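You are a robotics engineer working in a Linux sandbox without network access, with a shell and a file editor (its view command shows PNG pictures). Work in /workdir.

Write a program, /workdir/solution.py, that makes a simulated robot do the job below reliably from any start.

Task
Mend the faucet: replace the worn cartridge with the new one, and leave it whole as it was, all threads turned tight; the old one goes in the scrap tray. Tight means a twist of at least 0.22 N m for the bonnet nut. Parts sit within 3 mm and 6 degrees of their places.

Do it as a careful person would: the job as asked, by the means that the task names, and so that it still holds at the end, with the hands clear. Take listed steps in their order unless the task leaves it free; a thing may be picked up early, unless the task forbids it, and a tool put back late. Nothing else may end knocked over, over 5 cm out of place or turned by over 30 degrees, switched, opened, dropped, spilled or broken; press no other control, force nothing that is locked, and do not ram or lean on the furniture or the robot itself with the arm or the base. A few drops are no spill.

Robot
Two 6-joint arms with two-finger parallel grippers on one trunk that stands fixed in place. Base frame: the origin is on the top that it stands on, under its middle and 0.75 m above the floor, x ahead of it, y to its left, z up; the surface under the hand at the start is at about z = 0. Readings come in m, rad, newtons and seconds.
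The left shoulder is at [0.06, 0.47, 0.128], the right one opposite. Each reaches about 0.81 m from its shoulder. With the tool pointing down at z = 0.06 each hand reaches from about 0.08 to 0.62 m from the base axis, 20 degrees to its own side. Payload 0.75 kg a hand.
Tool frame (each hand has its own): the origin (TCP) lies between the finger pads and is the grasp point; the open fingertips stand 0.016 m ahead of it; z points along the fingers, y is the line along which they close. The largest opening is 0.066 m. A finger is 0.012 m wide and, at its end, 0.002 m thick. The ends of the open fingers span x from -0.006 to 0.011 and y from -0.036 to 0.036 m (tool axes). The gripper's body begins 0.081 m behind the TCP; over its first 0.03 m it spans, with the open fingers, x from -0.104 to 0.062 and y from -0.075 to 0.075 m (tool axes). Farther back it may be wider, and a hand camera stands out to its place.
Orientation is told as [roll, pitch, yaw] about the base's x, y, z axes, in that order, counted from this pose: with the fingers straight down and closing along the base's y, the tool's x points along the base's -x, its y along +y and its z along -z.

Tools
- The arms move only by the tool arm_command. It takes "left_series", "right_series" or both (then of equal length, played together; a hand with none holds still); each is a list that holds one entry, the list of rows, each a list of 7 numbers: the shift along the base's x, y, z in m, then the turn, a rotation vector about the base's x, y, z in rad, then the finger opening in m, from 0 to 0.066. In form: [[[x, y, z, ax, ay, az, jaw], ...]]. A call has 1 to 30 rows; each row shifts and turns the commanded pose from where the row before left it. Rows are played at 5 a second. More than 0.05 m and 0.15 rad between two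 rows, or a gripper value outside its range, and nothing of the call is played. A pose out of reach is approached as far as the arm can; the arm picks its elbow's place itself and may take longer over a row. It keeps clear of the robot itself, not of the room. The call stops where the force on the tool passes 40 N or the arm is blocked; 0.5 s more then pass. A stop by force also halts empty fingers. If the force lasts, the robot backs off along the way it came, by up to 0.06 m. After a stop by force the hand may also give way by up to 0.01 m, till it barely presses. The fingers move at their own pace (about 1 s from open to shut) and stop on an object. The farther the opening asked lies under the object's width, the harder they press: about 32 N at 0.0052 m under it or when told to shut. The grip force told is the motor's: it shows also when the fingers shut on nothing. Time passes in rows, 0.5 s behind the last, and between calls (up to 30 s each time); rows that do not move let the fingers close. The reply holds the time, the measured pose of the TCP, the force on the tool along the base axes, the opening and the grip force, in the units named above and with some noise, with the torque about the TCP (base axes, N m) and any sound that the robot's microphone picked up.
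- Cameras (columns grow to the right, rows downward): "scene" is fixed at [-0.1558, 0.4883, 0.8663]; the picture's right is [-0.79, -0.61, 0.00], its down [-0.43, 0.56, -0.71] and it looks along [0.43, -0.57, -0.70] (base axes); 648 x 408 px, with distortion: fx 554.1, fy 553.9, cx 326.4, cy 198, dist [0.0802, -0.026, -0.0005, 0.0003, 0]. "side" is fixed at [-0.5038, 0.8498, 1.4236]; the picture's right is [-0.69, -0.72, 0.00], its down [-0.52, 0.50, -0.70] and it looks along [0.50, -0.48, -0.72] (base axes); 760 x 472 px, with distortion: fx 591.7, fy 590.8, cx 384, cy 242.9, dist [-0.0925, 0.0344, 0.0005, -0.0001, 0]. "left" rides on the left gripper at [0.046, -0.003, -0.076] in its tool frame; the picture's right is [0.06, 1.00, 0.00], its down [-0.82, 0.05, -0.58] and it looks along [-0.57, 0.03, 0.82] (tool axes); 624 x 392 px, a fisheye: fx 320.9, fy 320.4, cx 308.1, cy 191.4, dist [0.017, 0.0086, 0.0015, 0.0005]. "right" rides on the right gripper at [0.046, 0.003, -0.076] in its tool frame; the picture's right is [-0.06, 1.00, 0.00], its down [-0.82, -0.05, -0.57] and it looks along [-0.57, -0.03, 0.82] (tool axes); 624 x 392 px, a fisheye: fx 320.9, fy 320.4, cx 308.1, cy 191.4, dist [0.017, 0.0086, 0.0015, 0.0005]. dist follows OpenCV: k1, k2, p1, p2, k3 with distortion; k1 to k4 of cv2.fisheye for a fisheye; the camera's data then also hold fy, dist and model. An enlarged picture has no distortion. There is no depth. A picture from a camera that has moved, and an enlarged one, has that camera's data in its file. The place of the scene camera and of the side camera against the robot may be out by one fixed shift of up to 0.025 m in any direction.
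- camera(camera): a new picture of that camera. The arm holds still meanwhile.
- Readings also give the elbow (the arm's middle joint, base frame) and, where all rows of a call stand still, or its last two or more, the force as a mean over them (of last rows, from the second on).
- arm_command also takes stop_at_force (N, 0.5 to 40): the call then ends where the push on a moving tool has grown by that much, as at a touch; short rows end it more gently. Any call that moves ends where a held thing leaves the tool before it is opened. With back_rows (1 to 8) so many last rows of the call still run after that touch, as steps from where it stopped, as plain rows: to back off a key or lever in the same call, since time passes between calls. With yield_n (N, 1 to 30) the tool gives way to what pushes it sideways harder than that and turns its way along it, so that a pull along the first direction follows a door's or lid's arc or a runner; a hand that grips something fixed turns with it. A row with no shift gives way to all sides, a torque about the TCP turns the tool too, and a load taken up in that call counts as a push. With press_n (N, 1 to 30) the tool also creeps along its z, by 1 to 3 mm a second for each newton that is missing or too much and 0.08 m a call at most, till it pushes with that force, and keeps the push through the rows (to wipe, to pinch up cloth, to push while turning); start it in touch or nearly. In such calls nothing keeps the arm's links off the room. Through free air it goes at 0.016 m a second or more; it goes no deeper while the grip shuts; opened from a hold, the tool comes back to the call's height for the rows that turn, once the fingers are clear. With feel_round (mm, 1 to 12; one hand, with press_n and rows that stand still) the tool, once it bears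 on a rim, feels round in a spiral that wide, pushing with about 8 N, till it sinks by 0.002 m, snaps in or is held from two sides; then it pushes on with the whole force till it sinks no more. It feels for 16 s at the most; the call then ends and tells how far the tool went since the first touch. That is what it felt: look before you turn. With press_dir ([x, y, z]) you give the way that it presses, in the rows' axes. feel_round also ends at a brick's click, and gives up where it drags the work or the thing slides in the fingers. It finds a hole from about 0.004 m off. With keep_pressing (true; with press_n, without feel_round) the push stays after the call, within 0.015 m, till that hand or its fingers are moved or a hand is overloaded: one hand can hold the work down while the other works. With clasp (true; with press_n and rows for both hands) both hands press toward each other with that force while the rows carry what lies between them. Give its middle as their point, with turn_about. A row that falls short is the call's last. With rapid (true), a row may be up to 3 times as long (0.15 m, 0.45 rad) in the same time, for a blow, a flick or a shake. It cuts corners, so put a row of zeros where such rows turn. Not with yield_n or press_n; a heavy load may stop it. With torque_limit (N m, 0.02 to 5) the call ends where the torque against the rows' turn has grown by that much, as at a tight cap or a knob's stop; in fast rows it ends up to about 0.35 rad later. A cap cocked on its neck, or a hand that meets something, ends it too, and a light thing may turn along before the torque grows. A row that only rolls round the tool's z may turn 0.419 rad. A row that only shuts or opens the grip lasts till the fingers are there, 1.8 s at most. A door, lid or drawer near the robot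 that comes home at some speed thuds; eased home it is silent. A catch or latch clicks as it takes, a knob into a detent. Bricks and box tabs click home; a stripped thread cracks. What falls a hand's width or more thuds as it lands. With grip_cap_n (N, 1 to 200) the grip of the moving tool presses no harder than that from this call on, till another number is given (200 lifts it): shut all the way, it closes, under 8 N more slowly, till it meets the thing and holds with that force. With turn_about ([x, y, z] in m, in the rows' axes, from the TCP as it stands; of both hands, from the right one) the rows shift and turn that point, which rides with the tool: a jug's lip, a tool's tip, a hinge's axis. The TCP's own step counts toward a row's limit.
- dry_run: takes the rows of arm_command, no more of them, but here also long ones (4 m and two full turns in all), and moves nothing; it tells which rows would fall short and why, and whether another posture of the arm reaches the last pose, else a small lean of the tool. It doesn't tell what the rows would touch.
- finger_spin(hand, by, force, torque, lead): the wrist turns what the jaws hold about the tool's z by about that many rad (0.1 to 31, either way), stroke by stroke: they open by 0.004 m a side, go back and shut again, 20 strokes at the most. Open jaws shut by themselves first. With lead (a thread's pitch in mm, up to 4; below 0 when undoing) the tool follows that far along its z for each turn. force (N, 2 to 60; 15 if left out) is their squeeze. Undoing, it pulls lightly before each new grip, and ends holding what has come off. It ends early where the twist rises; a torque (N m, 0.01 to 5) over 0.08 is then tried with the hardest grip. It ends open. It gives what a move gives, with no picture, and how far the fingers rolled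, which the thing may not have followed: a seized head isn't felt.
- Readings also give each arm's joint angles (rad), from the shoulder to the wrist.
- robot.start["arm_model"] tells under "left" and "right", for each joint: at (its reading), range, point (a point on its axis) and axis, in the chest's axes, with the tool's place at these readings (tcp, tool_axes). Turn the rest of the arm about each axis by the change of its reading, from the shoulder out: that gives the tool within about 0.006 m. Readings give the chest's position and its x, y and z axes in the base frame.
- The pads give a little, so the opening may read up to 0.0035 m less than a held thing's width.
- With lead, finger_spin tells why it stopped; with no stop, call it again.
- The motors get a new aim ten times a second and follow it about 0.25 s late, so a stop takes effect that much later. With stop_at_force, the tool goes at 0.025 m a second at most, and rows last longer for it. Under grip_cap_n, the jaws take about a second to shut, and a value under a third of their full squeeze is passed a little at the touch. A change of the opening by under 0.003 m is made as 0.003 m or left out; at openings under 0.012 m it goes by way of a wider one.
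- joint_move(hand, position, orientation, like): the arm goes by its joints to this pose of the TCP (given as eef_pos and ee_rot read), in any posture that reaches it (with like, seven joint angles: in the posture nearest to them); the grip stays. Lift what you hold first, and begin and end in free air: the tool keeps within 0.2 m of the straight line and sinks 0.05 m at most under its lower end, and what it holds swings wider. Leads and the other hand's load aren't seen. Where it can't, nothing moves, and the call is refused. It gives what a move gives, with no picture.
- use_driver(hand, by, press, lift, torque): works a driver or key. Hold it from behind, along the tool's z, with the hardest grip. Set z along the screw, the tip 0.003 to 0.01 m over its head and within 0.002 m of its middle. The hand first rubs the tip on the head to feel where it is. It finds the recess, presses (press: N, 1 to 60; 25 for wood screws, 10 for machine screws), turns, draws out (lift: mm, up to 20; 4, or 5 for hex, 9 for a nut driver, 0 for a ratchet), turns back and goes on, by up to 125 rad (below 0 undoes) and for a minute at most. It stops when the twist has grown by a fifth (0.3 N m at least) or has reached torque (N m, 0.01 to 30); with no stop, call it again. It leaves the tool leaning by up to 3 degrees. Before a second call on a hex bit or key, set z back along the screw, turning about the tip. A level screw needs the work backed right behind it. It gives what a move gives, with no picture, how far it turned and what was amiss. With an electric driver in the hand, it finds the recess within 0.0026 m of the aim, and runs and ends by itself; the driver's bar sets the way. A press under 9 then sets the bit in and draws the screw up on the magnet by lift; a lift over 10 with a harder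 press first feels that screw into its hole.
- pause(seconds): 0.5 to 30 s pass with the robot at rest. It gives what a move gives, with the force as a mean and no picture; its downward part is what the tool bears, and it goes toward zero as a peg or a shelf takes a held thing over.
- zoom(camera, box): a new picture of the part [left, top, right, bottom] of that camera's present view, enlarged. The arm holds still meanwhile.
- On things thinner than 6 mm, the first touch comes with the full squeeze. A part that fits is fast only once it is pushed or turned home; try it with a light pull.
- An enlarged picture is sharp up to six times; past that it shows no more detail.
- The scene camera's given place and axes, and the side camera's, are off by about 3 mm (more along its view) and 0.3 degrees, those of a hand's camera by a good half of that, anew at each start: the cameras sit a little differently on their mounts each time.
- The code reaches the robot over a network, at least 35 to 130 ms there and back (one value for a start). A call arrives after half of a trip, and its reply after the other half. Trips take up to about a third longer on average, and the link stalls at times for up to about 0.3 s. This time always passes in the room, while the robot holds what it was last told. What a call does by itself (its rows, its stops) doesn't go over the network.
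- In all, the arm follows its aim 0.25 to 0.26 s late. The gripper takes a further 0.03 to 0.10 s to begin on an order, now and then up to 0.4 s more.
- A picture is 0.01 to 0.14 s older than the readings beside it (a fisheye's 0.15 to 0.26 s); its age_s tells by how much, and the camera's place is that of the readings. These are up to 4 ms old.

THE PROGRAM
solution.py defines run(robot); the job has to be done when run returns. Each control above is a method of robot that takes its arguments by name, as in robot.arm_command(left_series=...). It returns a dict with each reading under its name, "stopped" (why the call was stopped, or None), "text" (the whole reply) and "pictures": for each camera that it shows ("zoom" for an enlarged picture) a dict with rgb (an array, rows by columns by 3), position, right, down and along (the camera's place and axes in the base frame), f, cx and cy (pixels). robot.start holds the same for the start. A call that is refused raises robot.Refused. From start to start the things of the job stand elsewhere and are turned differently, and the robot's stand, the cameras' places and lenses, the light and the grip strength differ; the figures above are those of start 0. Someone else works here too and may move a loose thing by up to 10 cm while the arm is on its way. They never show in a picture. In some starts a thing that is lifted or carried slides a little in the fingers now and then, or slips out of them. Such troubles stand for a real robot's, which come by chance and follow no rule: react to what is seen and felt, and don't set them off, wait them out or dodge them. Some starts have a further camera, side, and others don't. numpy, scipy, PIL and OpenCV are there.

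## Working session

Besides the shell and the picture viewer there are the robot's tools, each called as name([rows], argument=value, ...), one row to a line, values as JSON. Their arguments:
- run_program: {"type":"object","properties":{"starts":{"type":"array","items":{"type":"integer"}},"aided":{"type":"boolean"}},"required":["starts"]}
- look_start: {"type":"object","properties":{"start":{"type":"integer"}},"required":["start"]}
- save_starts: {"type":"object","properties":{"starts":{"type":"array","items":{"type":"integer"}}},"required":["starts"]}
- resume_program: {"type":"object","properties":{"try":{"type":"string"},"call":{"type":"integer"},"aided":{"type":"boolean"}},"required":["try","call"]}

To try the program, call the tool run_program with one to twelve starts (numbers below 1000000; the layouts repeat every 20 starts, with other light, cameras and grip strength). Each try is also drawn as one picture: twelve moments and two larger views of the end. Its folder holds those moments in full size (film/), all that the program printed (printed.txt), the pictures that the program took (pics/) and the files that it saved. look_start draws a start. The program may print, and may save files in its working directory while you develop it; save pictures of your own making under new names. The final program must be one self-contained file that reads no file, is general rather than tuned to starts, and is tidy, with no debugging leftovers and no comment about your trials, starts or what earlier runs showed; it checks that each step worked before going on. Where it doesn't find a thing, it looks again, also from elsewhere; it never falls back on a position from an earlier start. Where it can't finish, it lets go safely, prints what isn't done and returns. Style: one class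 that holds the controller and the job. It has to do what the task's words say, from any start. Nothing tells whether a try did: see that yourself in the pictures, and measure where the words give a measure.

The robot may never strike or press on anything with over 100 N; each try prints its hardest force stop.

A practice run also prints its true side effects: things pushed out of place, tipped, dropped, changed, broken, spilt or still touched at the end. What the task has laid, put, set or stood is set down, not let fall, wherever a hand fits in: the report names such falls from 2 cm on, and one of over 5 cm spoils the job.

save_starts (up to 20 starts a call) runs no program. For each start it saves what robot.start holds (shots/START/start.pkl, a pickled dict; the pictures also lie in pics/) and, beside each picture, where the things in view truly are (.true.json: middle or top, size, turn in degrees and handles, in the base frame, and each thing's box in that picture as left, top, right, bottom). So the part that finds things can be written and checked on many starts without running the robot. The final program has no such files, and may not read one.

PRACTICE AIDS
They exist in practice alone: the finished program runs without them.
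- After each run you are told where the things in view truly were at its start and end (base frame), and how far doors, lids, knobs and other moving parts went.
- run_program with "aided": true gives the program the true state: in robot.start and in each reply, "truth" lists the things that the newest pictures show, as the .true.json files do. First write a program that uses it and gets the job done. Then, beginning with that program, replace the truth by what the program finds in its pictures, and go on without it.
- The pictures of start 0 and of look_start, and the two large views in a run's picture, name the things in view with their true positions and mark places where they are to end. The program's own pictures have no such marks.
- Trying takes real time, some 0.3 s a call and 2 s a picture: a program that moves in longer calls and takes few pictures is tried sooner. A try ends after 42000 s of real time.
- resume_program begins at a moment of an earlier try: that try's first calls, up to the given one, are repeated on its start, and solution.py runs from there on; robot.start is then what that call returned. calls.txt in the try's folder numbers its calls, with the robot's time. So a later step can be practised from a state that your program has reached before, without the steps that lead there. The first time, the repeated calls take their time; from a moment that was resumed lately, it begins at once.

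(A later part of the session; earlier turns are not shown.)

run_program(starts=[121,123,124,125,126,127])

```text
start 121: the program ran to its end; ended at 834 s after 610 calls; force stops 0; side effects: none; picture: runs/050_start121/film.png
truly, at the start (base frame, m): spare faucet middle [0.177, -0.023, 0.05], turned -62.0 degrees; new cartridge middle [0.225, 0.183, 0.042], turned 123.0 degrees; trim dome middle [0.204, -0.009, 0.105], turned -62.0 degrees; mixer lever middle [0.18, -0.021, 0.144], turned -62.0 degrees; scrap tray top [0.26, -0.23, 0.004], turned -78.0 degrees; faucet leaflet middle [0.463, 0.023, 0.133], turned -92.0 degrees; scrap tray middle [0.26, -0.23, 0.013], turned -78.0 degrees; parts tray middle [0.26, 0.245, 0.005], turned -90.0 degrees
truly, at the end (base frame, m): spare faucet middle [0.178, -0.03, 0.05], turned -65.0 degrees; new cartridge middle [0.205, -0.018, 0.104], turned 111.0 degrees; trim dome middle [0.205, -0.017, 0.105], turned -64.0 degrees; bonnet nut middle [0.205, -0.018, 0.102], turned -156.0 degrees; mixer lever middle [0.181, -0.029, 0.144], turned -65.0 degrees; worn cartridge middle [0.261, -0.233, 0.042], turned -86.0 degrees; scrap tray top [0.26, -0.23, 0.004], turned -78.0 degrees; orange t-shirt middle [0.336, 0.503, 0.036], its own corners (two of the hem, then the upper outer ends) [[0.34, 0.424, 0.005], [0.332, 0.496, 0.005], [0.434, 0.552, 0.005], [0.259, 0.448, 0.005]], the middle of its top edge [0.359, 0.587, 0.009], 21% lying open; washing tub middle [0.345, 0.5, 0.035], turned -90.0 degrees; parts tray middle [0.26, 0.245, 0.005], turned -90.0 degrees; scrap tray middle [0.26, -0.23, 0.013], turned -78.0 degrees
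The nut is tight at 0.40 N m.

start 123: the program ran to its end; ended at 792 s after 614 calls; force stops 0; side effects: none; picture: runs/050_start123/film.png
truly, at the start (base frame, m): spare faucet middle [0.201, 0.035, 0.05], turned -49.0 degrees; new cartridge middle [0.293, 0.276, 0.042], turned -157.0 degrees; trim dome middle [0.223, 0.054, 0.105], turned -49.0 degrees; mixer lever middle [0.203, 0.037, 0.144], turned -49.0 degrees; scrap tray top [0.324, -0.178, 0.004], turned -79.0 degrees; scrap tray middle [0.324, -0.178, 0.013], turned -79.0 degrees; parts tray middle [0.269, 0.289, 0.005], turned -79.0 degrees; faucet leaflet middle [0.533, 0.071, 0.133], turned -91.0 degrees; orange t-shirt middle [0.386, 0.553, 0.036], its own corners (two of the hem, then the upper outer ends) [[0.39, 0.474, 0.005], [0.382, 0.546, 0.005], [0.484, 0.602, 0.005], [0.309, 0.498, 0.005]], the middle of its top edge [0.409, 0.637, 0.009], 21% lying open; washing tub middle [0.395, 0.55, 0.035], turned -90.0 degrees
truly, at the end (base frame, m): spare faucet middle [0.202, 0.043, 0.05], turned -45.0 degrees; new cartridge middle [0.223, 0.064, 0.104], turned 177.0 degrees; trim dome middle [0.222, 0.063, 0.105], turned -49.0 degrees; mixer lever middle [0.204, 0.045, 0.144], turned -44.0 degrees; worn cartridge middle [0.327, -0.18, 0.042], turned -73.0 degrees; scrap tray top [0.324, -0.178, 0.004], turned -79.0 degrees; orange t-shirt middle [0.386, 0.553, 0.036], its own corners (two of the hem, then the upper outer ends) [[0.39, 0.474, 0.005], [0.382, 0.546, 0.005], [0.484, 0.602, 0.005], [0.309, 0.498, 0.005]], the middle of its top edge [0.409, 0.637, 0.009], 21% lying open; washing tub middle [0.395, 0.55, 0.035], turned -90.0 degrees; parts tray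 middle [0.269, 0.289, 0.005], turned -79.0 degrees; scrap tray middle [0.324, -0.178, 0.013], turned -79.0 degrees
The nut is tight at 0.36 N m.

start 124: the program ran to its end; ended at 817 s after 623 calls; force stops 0; side effects: none; picture: runs/050_start124/film.png
truly, at the start (base frame, m): spare faucet middle [0.283, -0.082, 0.05], turned -78.0 degrees; new cartridge middle [0.379, 0.125, 0.042], turned 130.0 degrees; trim dome middle [0.312, -0.076, 0.105], turned -78.0 degrees; mixer lever middle [0.286, -0.082, 0.144], turned -78.0 degrees; scrap tray top [0.308, -0.305, 0.004], turned -84.0 degrees; orange t-shirt middle [0.436, 0.453, 0.036], its own corners (two of the hem, then the upper outer ends) [[0.44, 0.374, 0.005], [0.432, 0.446, 0.005], [0.534, 0.502, 0.005], [0.359, 0.398, 0.005]], the middle of its top edge [0.459, 0.537, 0.009], 21% lying open; washing tub middle [0.445, 0.45, 0.035], turned -90.0 degrees; scrap tray middle [0.308, -0.305, 0.013], turned -84.0 degrees; faucet leaflet middle [0.577, -0.095, 0.133], turned -89.0 degrees; parts tray middle [0.358, 0.204, 0.005], turned -92.0 degrees
truly, at the end (base frame, m): spare faucet middle [0.283, -0.085, 0.05], turned -80.0 degrees; new cartridge middle [0.312, -0.08, 0.104], turned 110.0 degrees; trim dome middle [0.312, -0.079, 0.105], turned -79.0 degrees; mixer lever middle [0.286, -0.084, 0.144], turned -79.0 degrees; worn cartridge middle [0.306, -0.303, 0.042], turned -112.0 degrees; scrap tray top [0.308, -0.305, 0.004], turned -84.0 degrees; orange t-shirt middle [0.436, 0.453, 0.036], its own corners (two of the hem, then the upper outer ends) [[0.44, 0.374, 0.005], [0.432, 0.446, 0.005], [0.534, 0.502, 0.005], [0.359, 0.398, 0.005]], the middle of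 its top edge [0.459, 0.537, 0.009], 21% lying open; washing tub middle [0.445, 0.45, 0.035], turned -90.0 degrees; scrap tray middle [0.308, -0.305, 0.013], turned -84.0 degrees; parts tray middle [0.358, 0.204, 0.005], turned -92.0 degrees
The nut is tight at 0.40 N m.

start 125: the program ran to its end; ended at 1028 s after 797 calls; force stops 0; side effects: none; picture: runs/050_start125/film.png
truly, at the start (base frame, m): spare faucet middle [0.273, -0.017, 0.05], turned -53.0 degrees; new cartridge middle [0.401, 0.205, 0.042], turned -4.0 degrees; trim dome middle [0.296, 0.001, 0.105], turned -53.0 degrees; mixer lever middle [0.275, -0.015, 0.144], turned -53.0 degrees; scrap tray top [0.365, -0.267, 0.004], turned -79.0 degrees; scrap tray middle [0.365, -0.267, 0.013], turned -79.0 degrees; parts tray middle [0.341, 0.242, 0.005], turned -90.0 degrees; faucet leaflet middle [0.573, -0.025, 0.133], turned -88.0 degrees
truly, at the end (base frame, m): spare faucet middle [0.272, -0.019, 0.05], turned -54.0 degrees; new cartridge middle [0.296, -0.001, 0.104], turned -31.0 degrees; trim dome middle [0.296, -0.002, 0.105], turned -54.0 degrees; mixer lever middle [0.275, -0.017, 0.144], turned -53.0 degrees; worn cartridge middle [0.362, -0.265, 0.042], turned -92.0 degrees; scrap tray top [0.365, -0.267, 0.004], turned -79.0 degrees; orange t-shirt middle [0.436, 0.503, 0.036], its own corners (two of the hem, then the upper outer ends) [[0.44, 0.424, 0.005], [0.432, 0.496, 0.005], [0.534, 0.552, 0.005], [0.359, 0.448, 0.005]], the middle of its top edge [0.459, 0.587, 0.009], 21% lying open; washing tub middle [0.445, 0.5, 0.035], turned -90.0 degrees; scrap tray middle [0.365, -0.267, 0.013], turned -79.0 degrees; parts tray middle [0.341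, 0.242, 0.005], turned -90.0 degrees
The nut is tight at 0.40 N m.
Trouble: the lever slipped out of the fingers.

start 126: the program ran to its end; ended at 835 s after 622 calls; force stops 0; side effects: none; picture: runs/050_start126/film.png
truly, at the start (base frame, m): spare faucet middle [0.296, -0.104, 0.05], turned -114.0 degrees; new cartridge middle [0.348, 0.1, 0.042], turned 136.0 degrees; trim dome middle [0.323, -0.116, 0.105], turned -114.0 degrees; mixer lever middle [0.299, -0.105, 0.144], turned -114.0 degrees; scrap tray top [0.371, -0.347, 0.004], turned -85.0 degrees; orange t-shirt middle [0.436, 0.403, 0.036], its own corners (two of the hem, then the upper outer ends) [[0.44, 0.324, 0.005], [0.432, 0.396, 0.005], [0.534, 0.452, 0.005], [0.359, 0.348, 0.005]], the middle of its top edge [0.459, 0.487, 0.009], 21% lying open; scrap tray middle [0.371, -0.347, 0.013], turned -85.0 degrees; washing tub middle [0.445, 0.4, 0.035], turned -90.0 degrees; faucet leaflet middle [0.579, -0.104, 0.133], turned -85.0 degrees
truly, at the end (base frame, m): spare faucet middle [0.299, -0.114, 0.05], turned -120.0 degrees; new cartridge middle [0.324, -0.129, 0.104], turned 123.0 degrees; trim dome middle [0.325, -0.129, 0.105], turned -116.0 degrees; mixer lever middle [0.301, -0.115, 0.144], turned -120.0 degrees; worn cartridge middle [0.37, -0.347, 0.042], turned -147.0 degrees; scrap tray top [0.371, -0.347, 0.004], turned -85.0 degrees; orange t-shirt middle [0.436, 0.403, 0.036], its own corners (two of the hem, then the upper outer ends) [[0.44, 0.324, 0.005], [0.432, 0.396, 0.005], [0.534, 0.452, 0.005], [0.359, 0.348, 0.005]], the middle of its top edge [0.459, 0.487, 0.009], 21% lying open; scrap tray middle [0.371, -0.347, 0.013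], turned -85.0 degrees; washing tub middle [0.445, 0.4, 0.035], turned -90.0 degrees; parts tray middle [0.345, 0.153, 0.005], turned -89.0 degrees
The nut is tight at 0.36 N m.

start 127: the program ran to its end; ended at 804 s after 612 calls; force stops 0; side effects: none; picture: runs/050_start127/film.png
truly, at the start (base frame, m): spare faucet middle [0.179, -0.044, 0.05], turned -91.0 degrees; new cartridge middle [0.236, 0.129, 0.042], turned 146.0 degrees; trim dome middle [0.208, -0.045, 0.105], turned -91.0 degrees; mixer lever middle [0.182, -0.044, 0.144], turned -91.0 degrees; scrap tray top [0.238, -0.299, 0.004], turned -101.0 degrees; faucet leaflet middle [0.464, -0.013, 0.133], turned -92.0 degrees; scrap tray middle [0.238, -0.299, 0.013], turned -101.0 degrees; parts tray middle [0.26, 0.195, 0.005], turned -90.0 degrees
truly, at the end (base frame, m): spare faucet middle [0.184, -0.052, 0.05], turned -96.0 degrees; new cartridge middle [0.213, -0.055, 0.104], turned 134.0 degrees; trim dome middle [0.214, -0.055, 0.105], turned -101.0 degrees; bonnet nut middle [0.213, -0.055, 0.102], turned 173.0 degrees; mixer lever middle [0.187, -0.052, 0.144], turned -96.0 degrees; worn cartridge middle [0.236, -0.298, 0.042], turned -123.0 degrees; scrap tray top [0.238, -0.299, 0.004], turned -101.0 degrees; orange t-shirt middle [0.336, 0.453, 0.036], its own corners (two of the hem, then the upper outer ends) [[0.34, 0.374, 0.005], [0.332, 0.446, 0.005], [0.434, 0.502, 0.005], [0.259, 0.398, 0.005]], the middle of its top edge [0.359, 0.537, 0.009], 21% lying open; washing tub middle [0.345, 0.45, 0.035], turned -90.0 degrees; scrap tray middle [0.238, -0.299, 0.013], turned -101.0 degrees; parts tray middle [0.26, 0.195, 0.005], turned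 -90.0 degrees
The nut is tight at 0.49 N m.
```

```bash
cd /workdir && cmp solution.py runs/050_start127/solution.py && cmp solution.py runs/049_start116/solution.py && echo "same file as tried" && python3 - <<'E'
import cv2, numpy as np
a=[cv2.imread(f'runs/050_start{s}/film.png')[600:,:640] for s in (121,123,124,125,126,127)]
cv2.imwrite('m2.png',np.vstack([np.hstack(a[i:i+2]) for i in (0,2,4)]))
E
for s in 121 123 124 125 126 127; do echo == $s; cat runs/050_start$s/printed.txt; done; grep -nE "open\(|pickle|truth|note\(|^import|^from|^class " solution.py; grep -nE "#" solution.py
```

```text
same file as tried
== 121
The nut is tight at 0.40 N m.
== 123
The nut is tight at 0.36 N m.
== 124
The nut is tight at 0.40 N m.
== 125
The nut is tight at 0.40 N m.
Trouble: the lever slipped out of the fingers.
== 126
The nut is tight at 0.36 N m.
== 127
The nut is tight at 0.49 N m.
7:import contextlib
8:import functools
9:import itertools
11:import cv2
12:import numpy as np
13:from scipy.spatial.transform import Rotation
188:class Mender:
22:# Survey stations: x, distance to the hand's own side, z, turn inward and lean in degrees.
173:# Ways to hold a part across its waist, as tool axes in the part's own axes: 12 tilts by 24 yaws, from above first.
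178:DROOP = 0.17  # of the handle, when the lever lies on its side
199:        # Per hand: six joint offsets, then the shift and turn of the camera on its mount.
213:    # ---- kinematics ----
265:    # ---- motion ----
389:    # ---- cameras ----
467:    # ---- shape matching ----
852:    # ---- handling ----
1038:    # ---- parts that went astray ----
1283:    # ---- the job ----
```

View /workdir/m2.png

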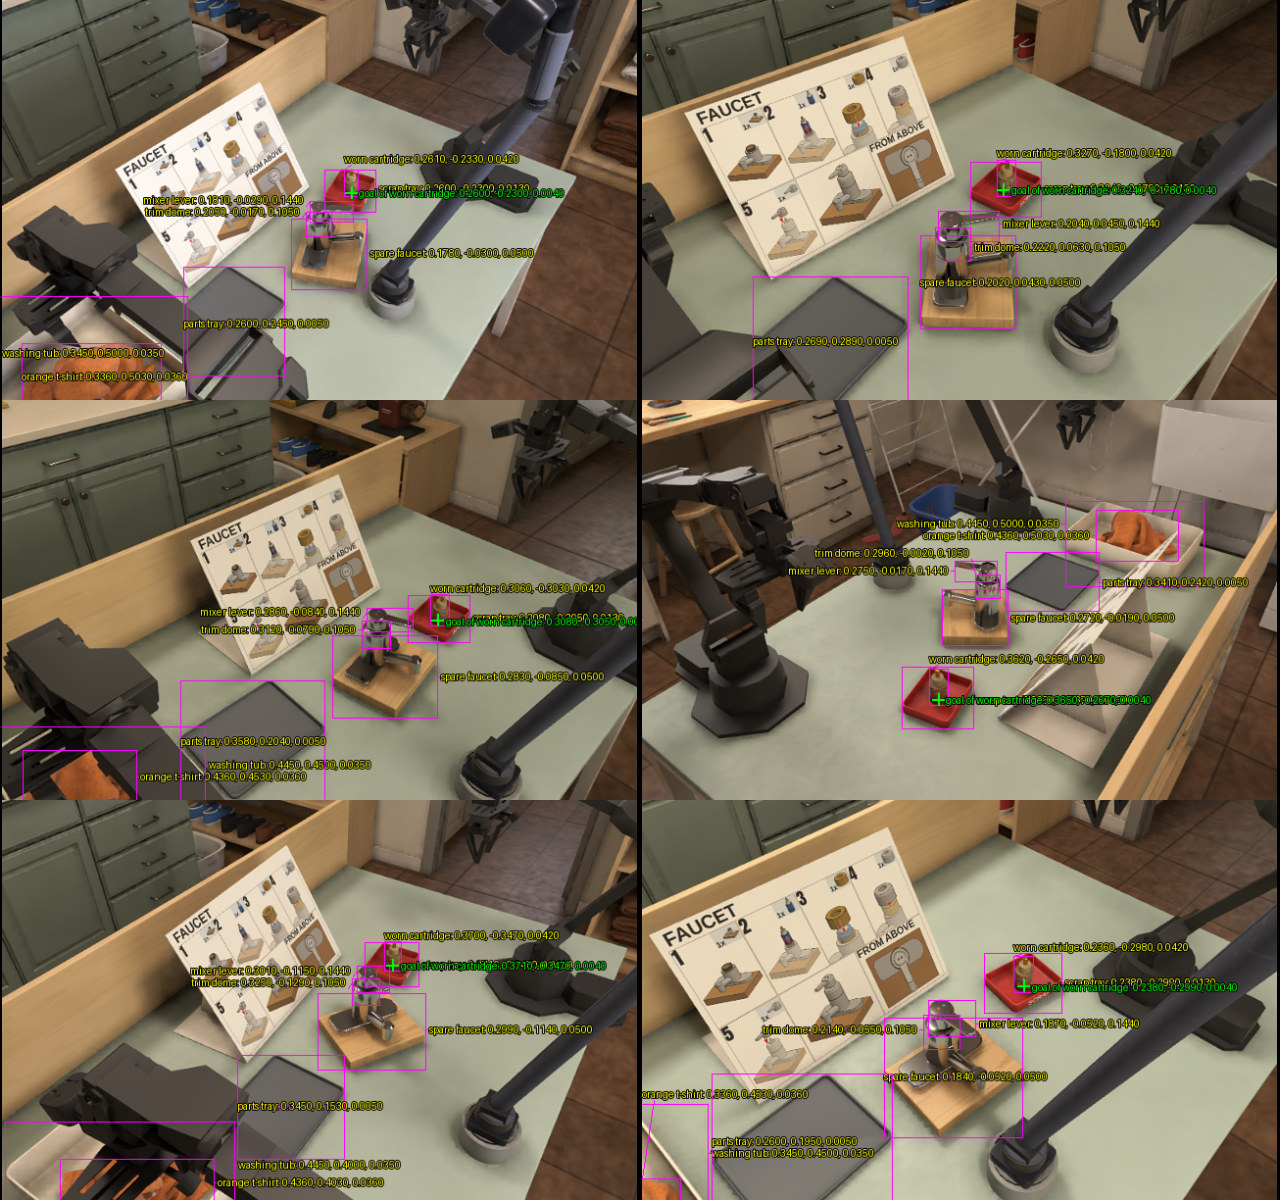

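View /workdir/runs/050_start125/film.png

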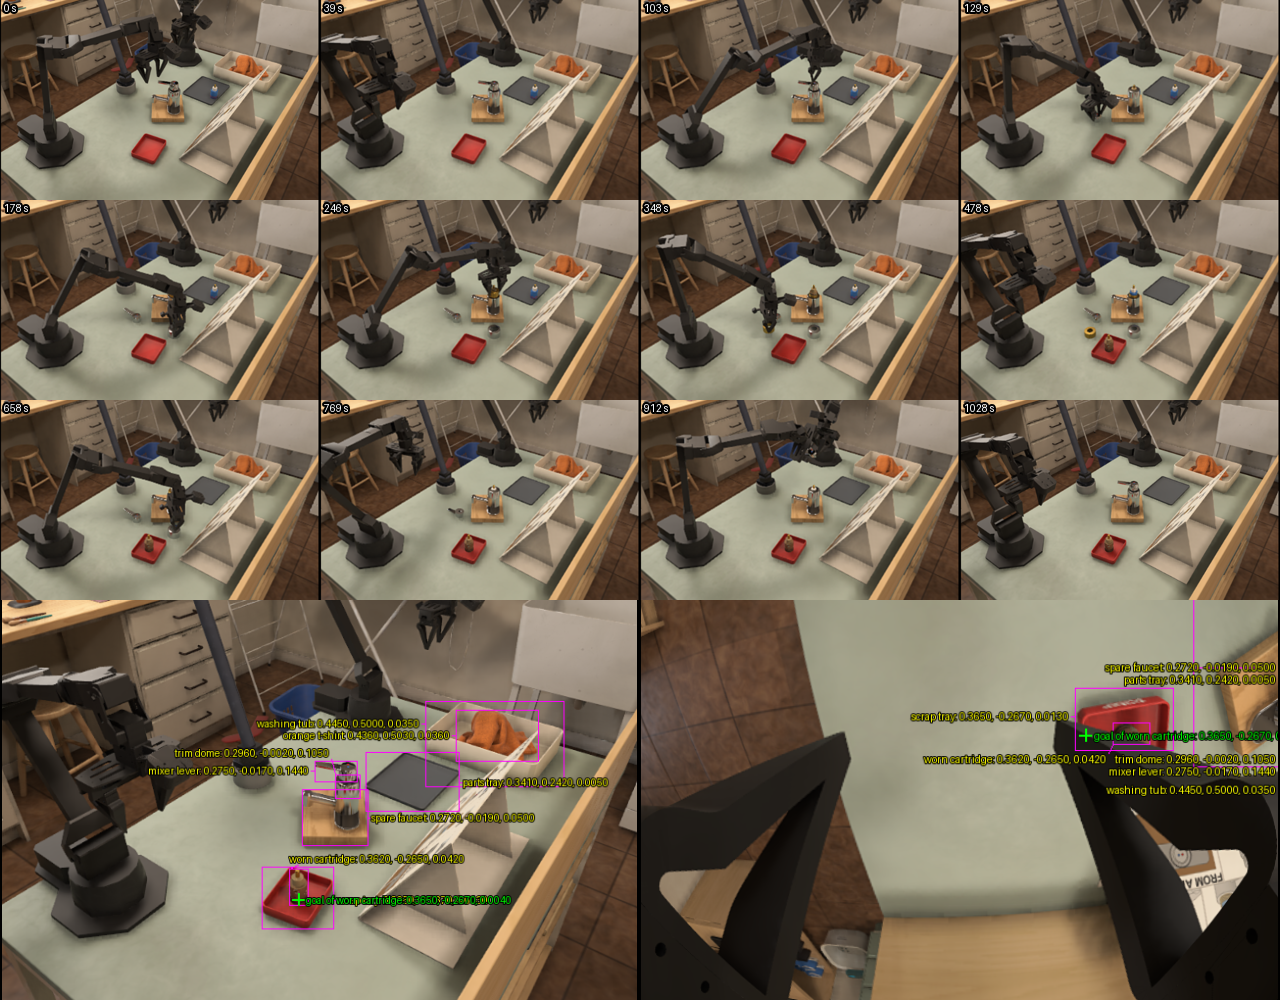

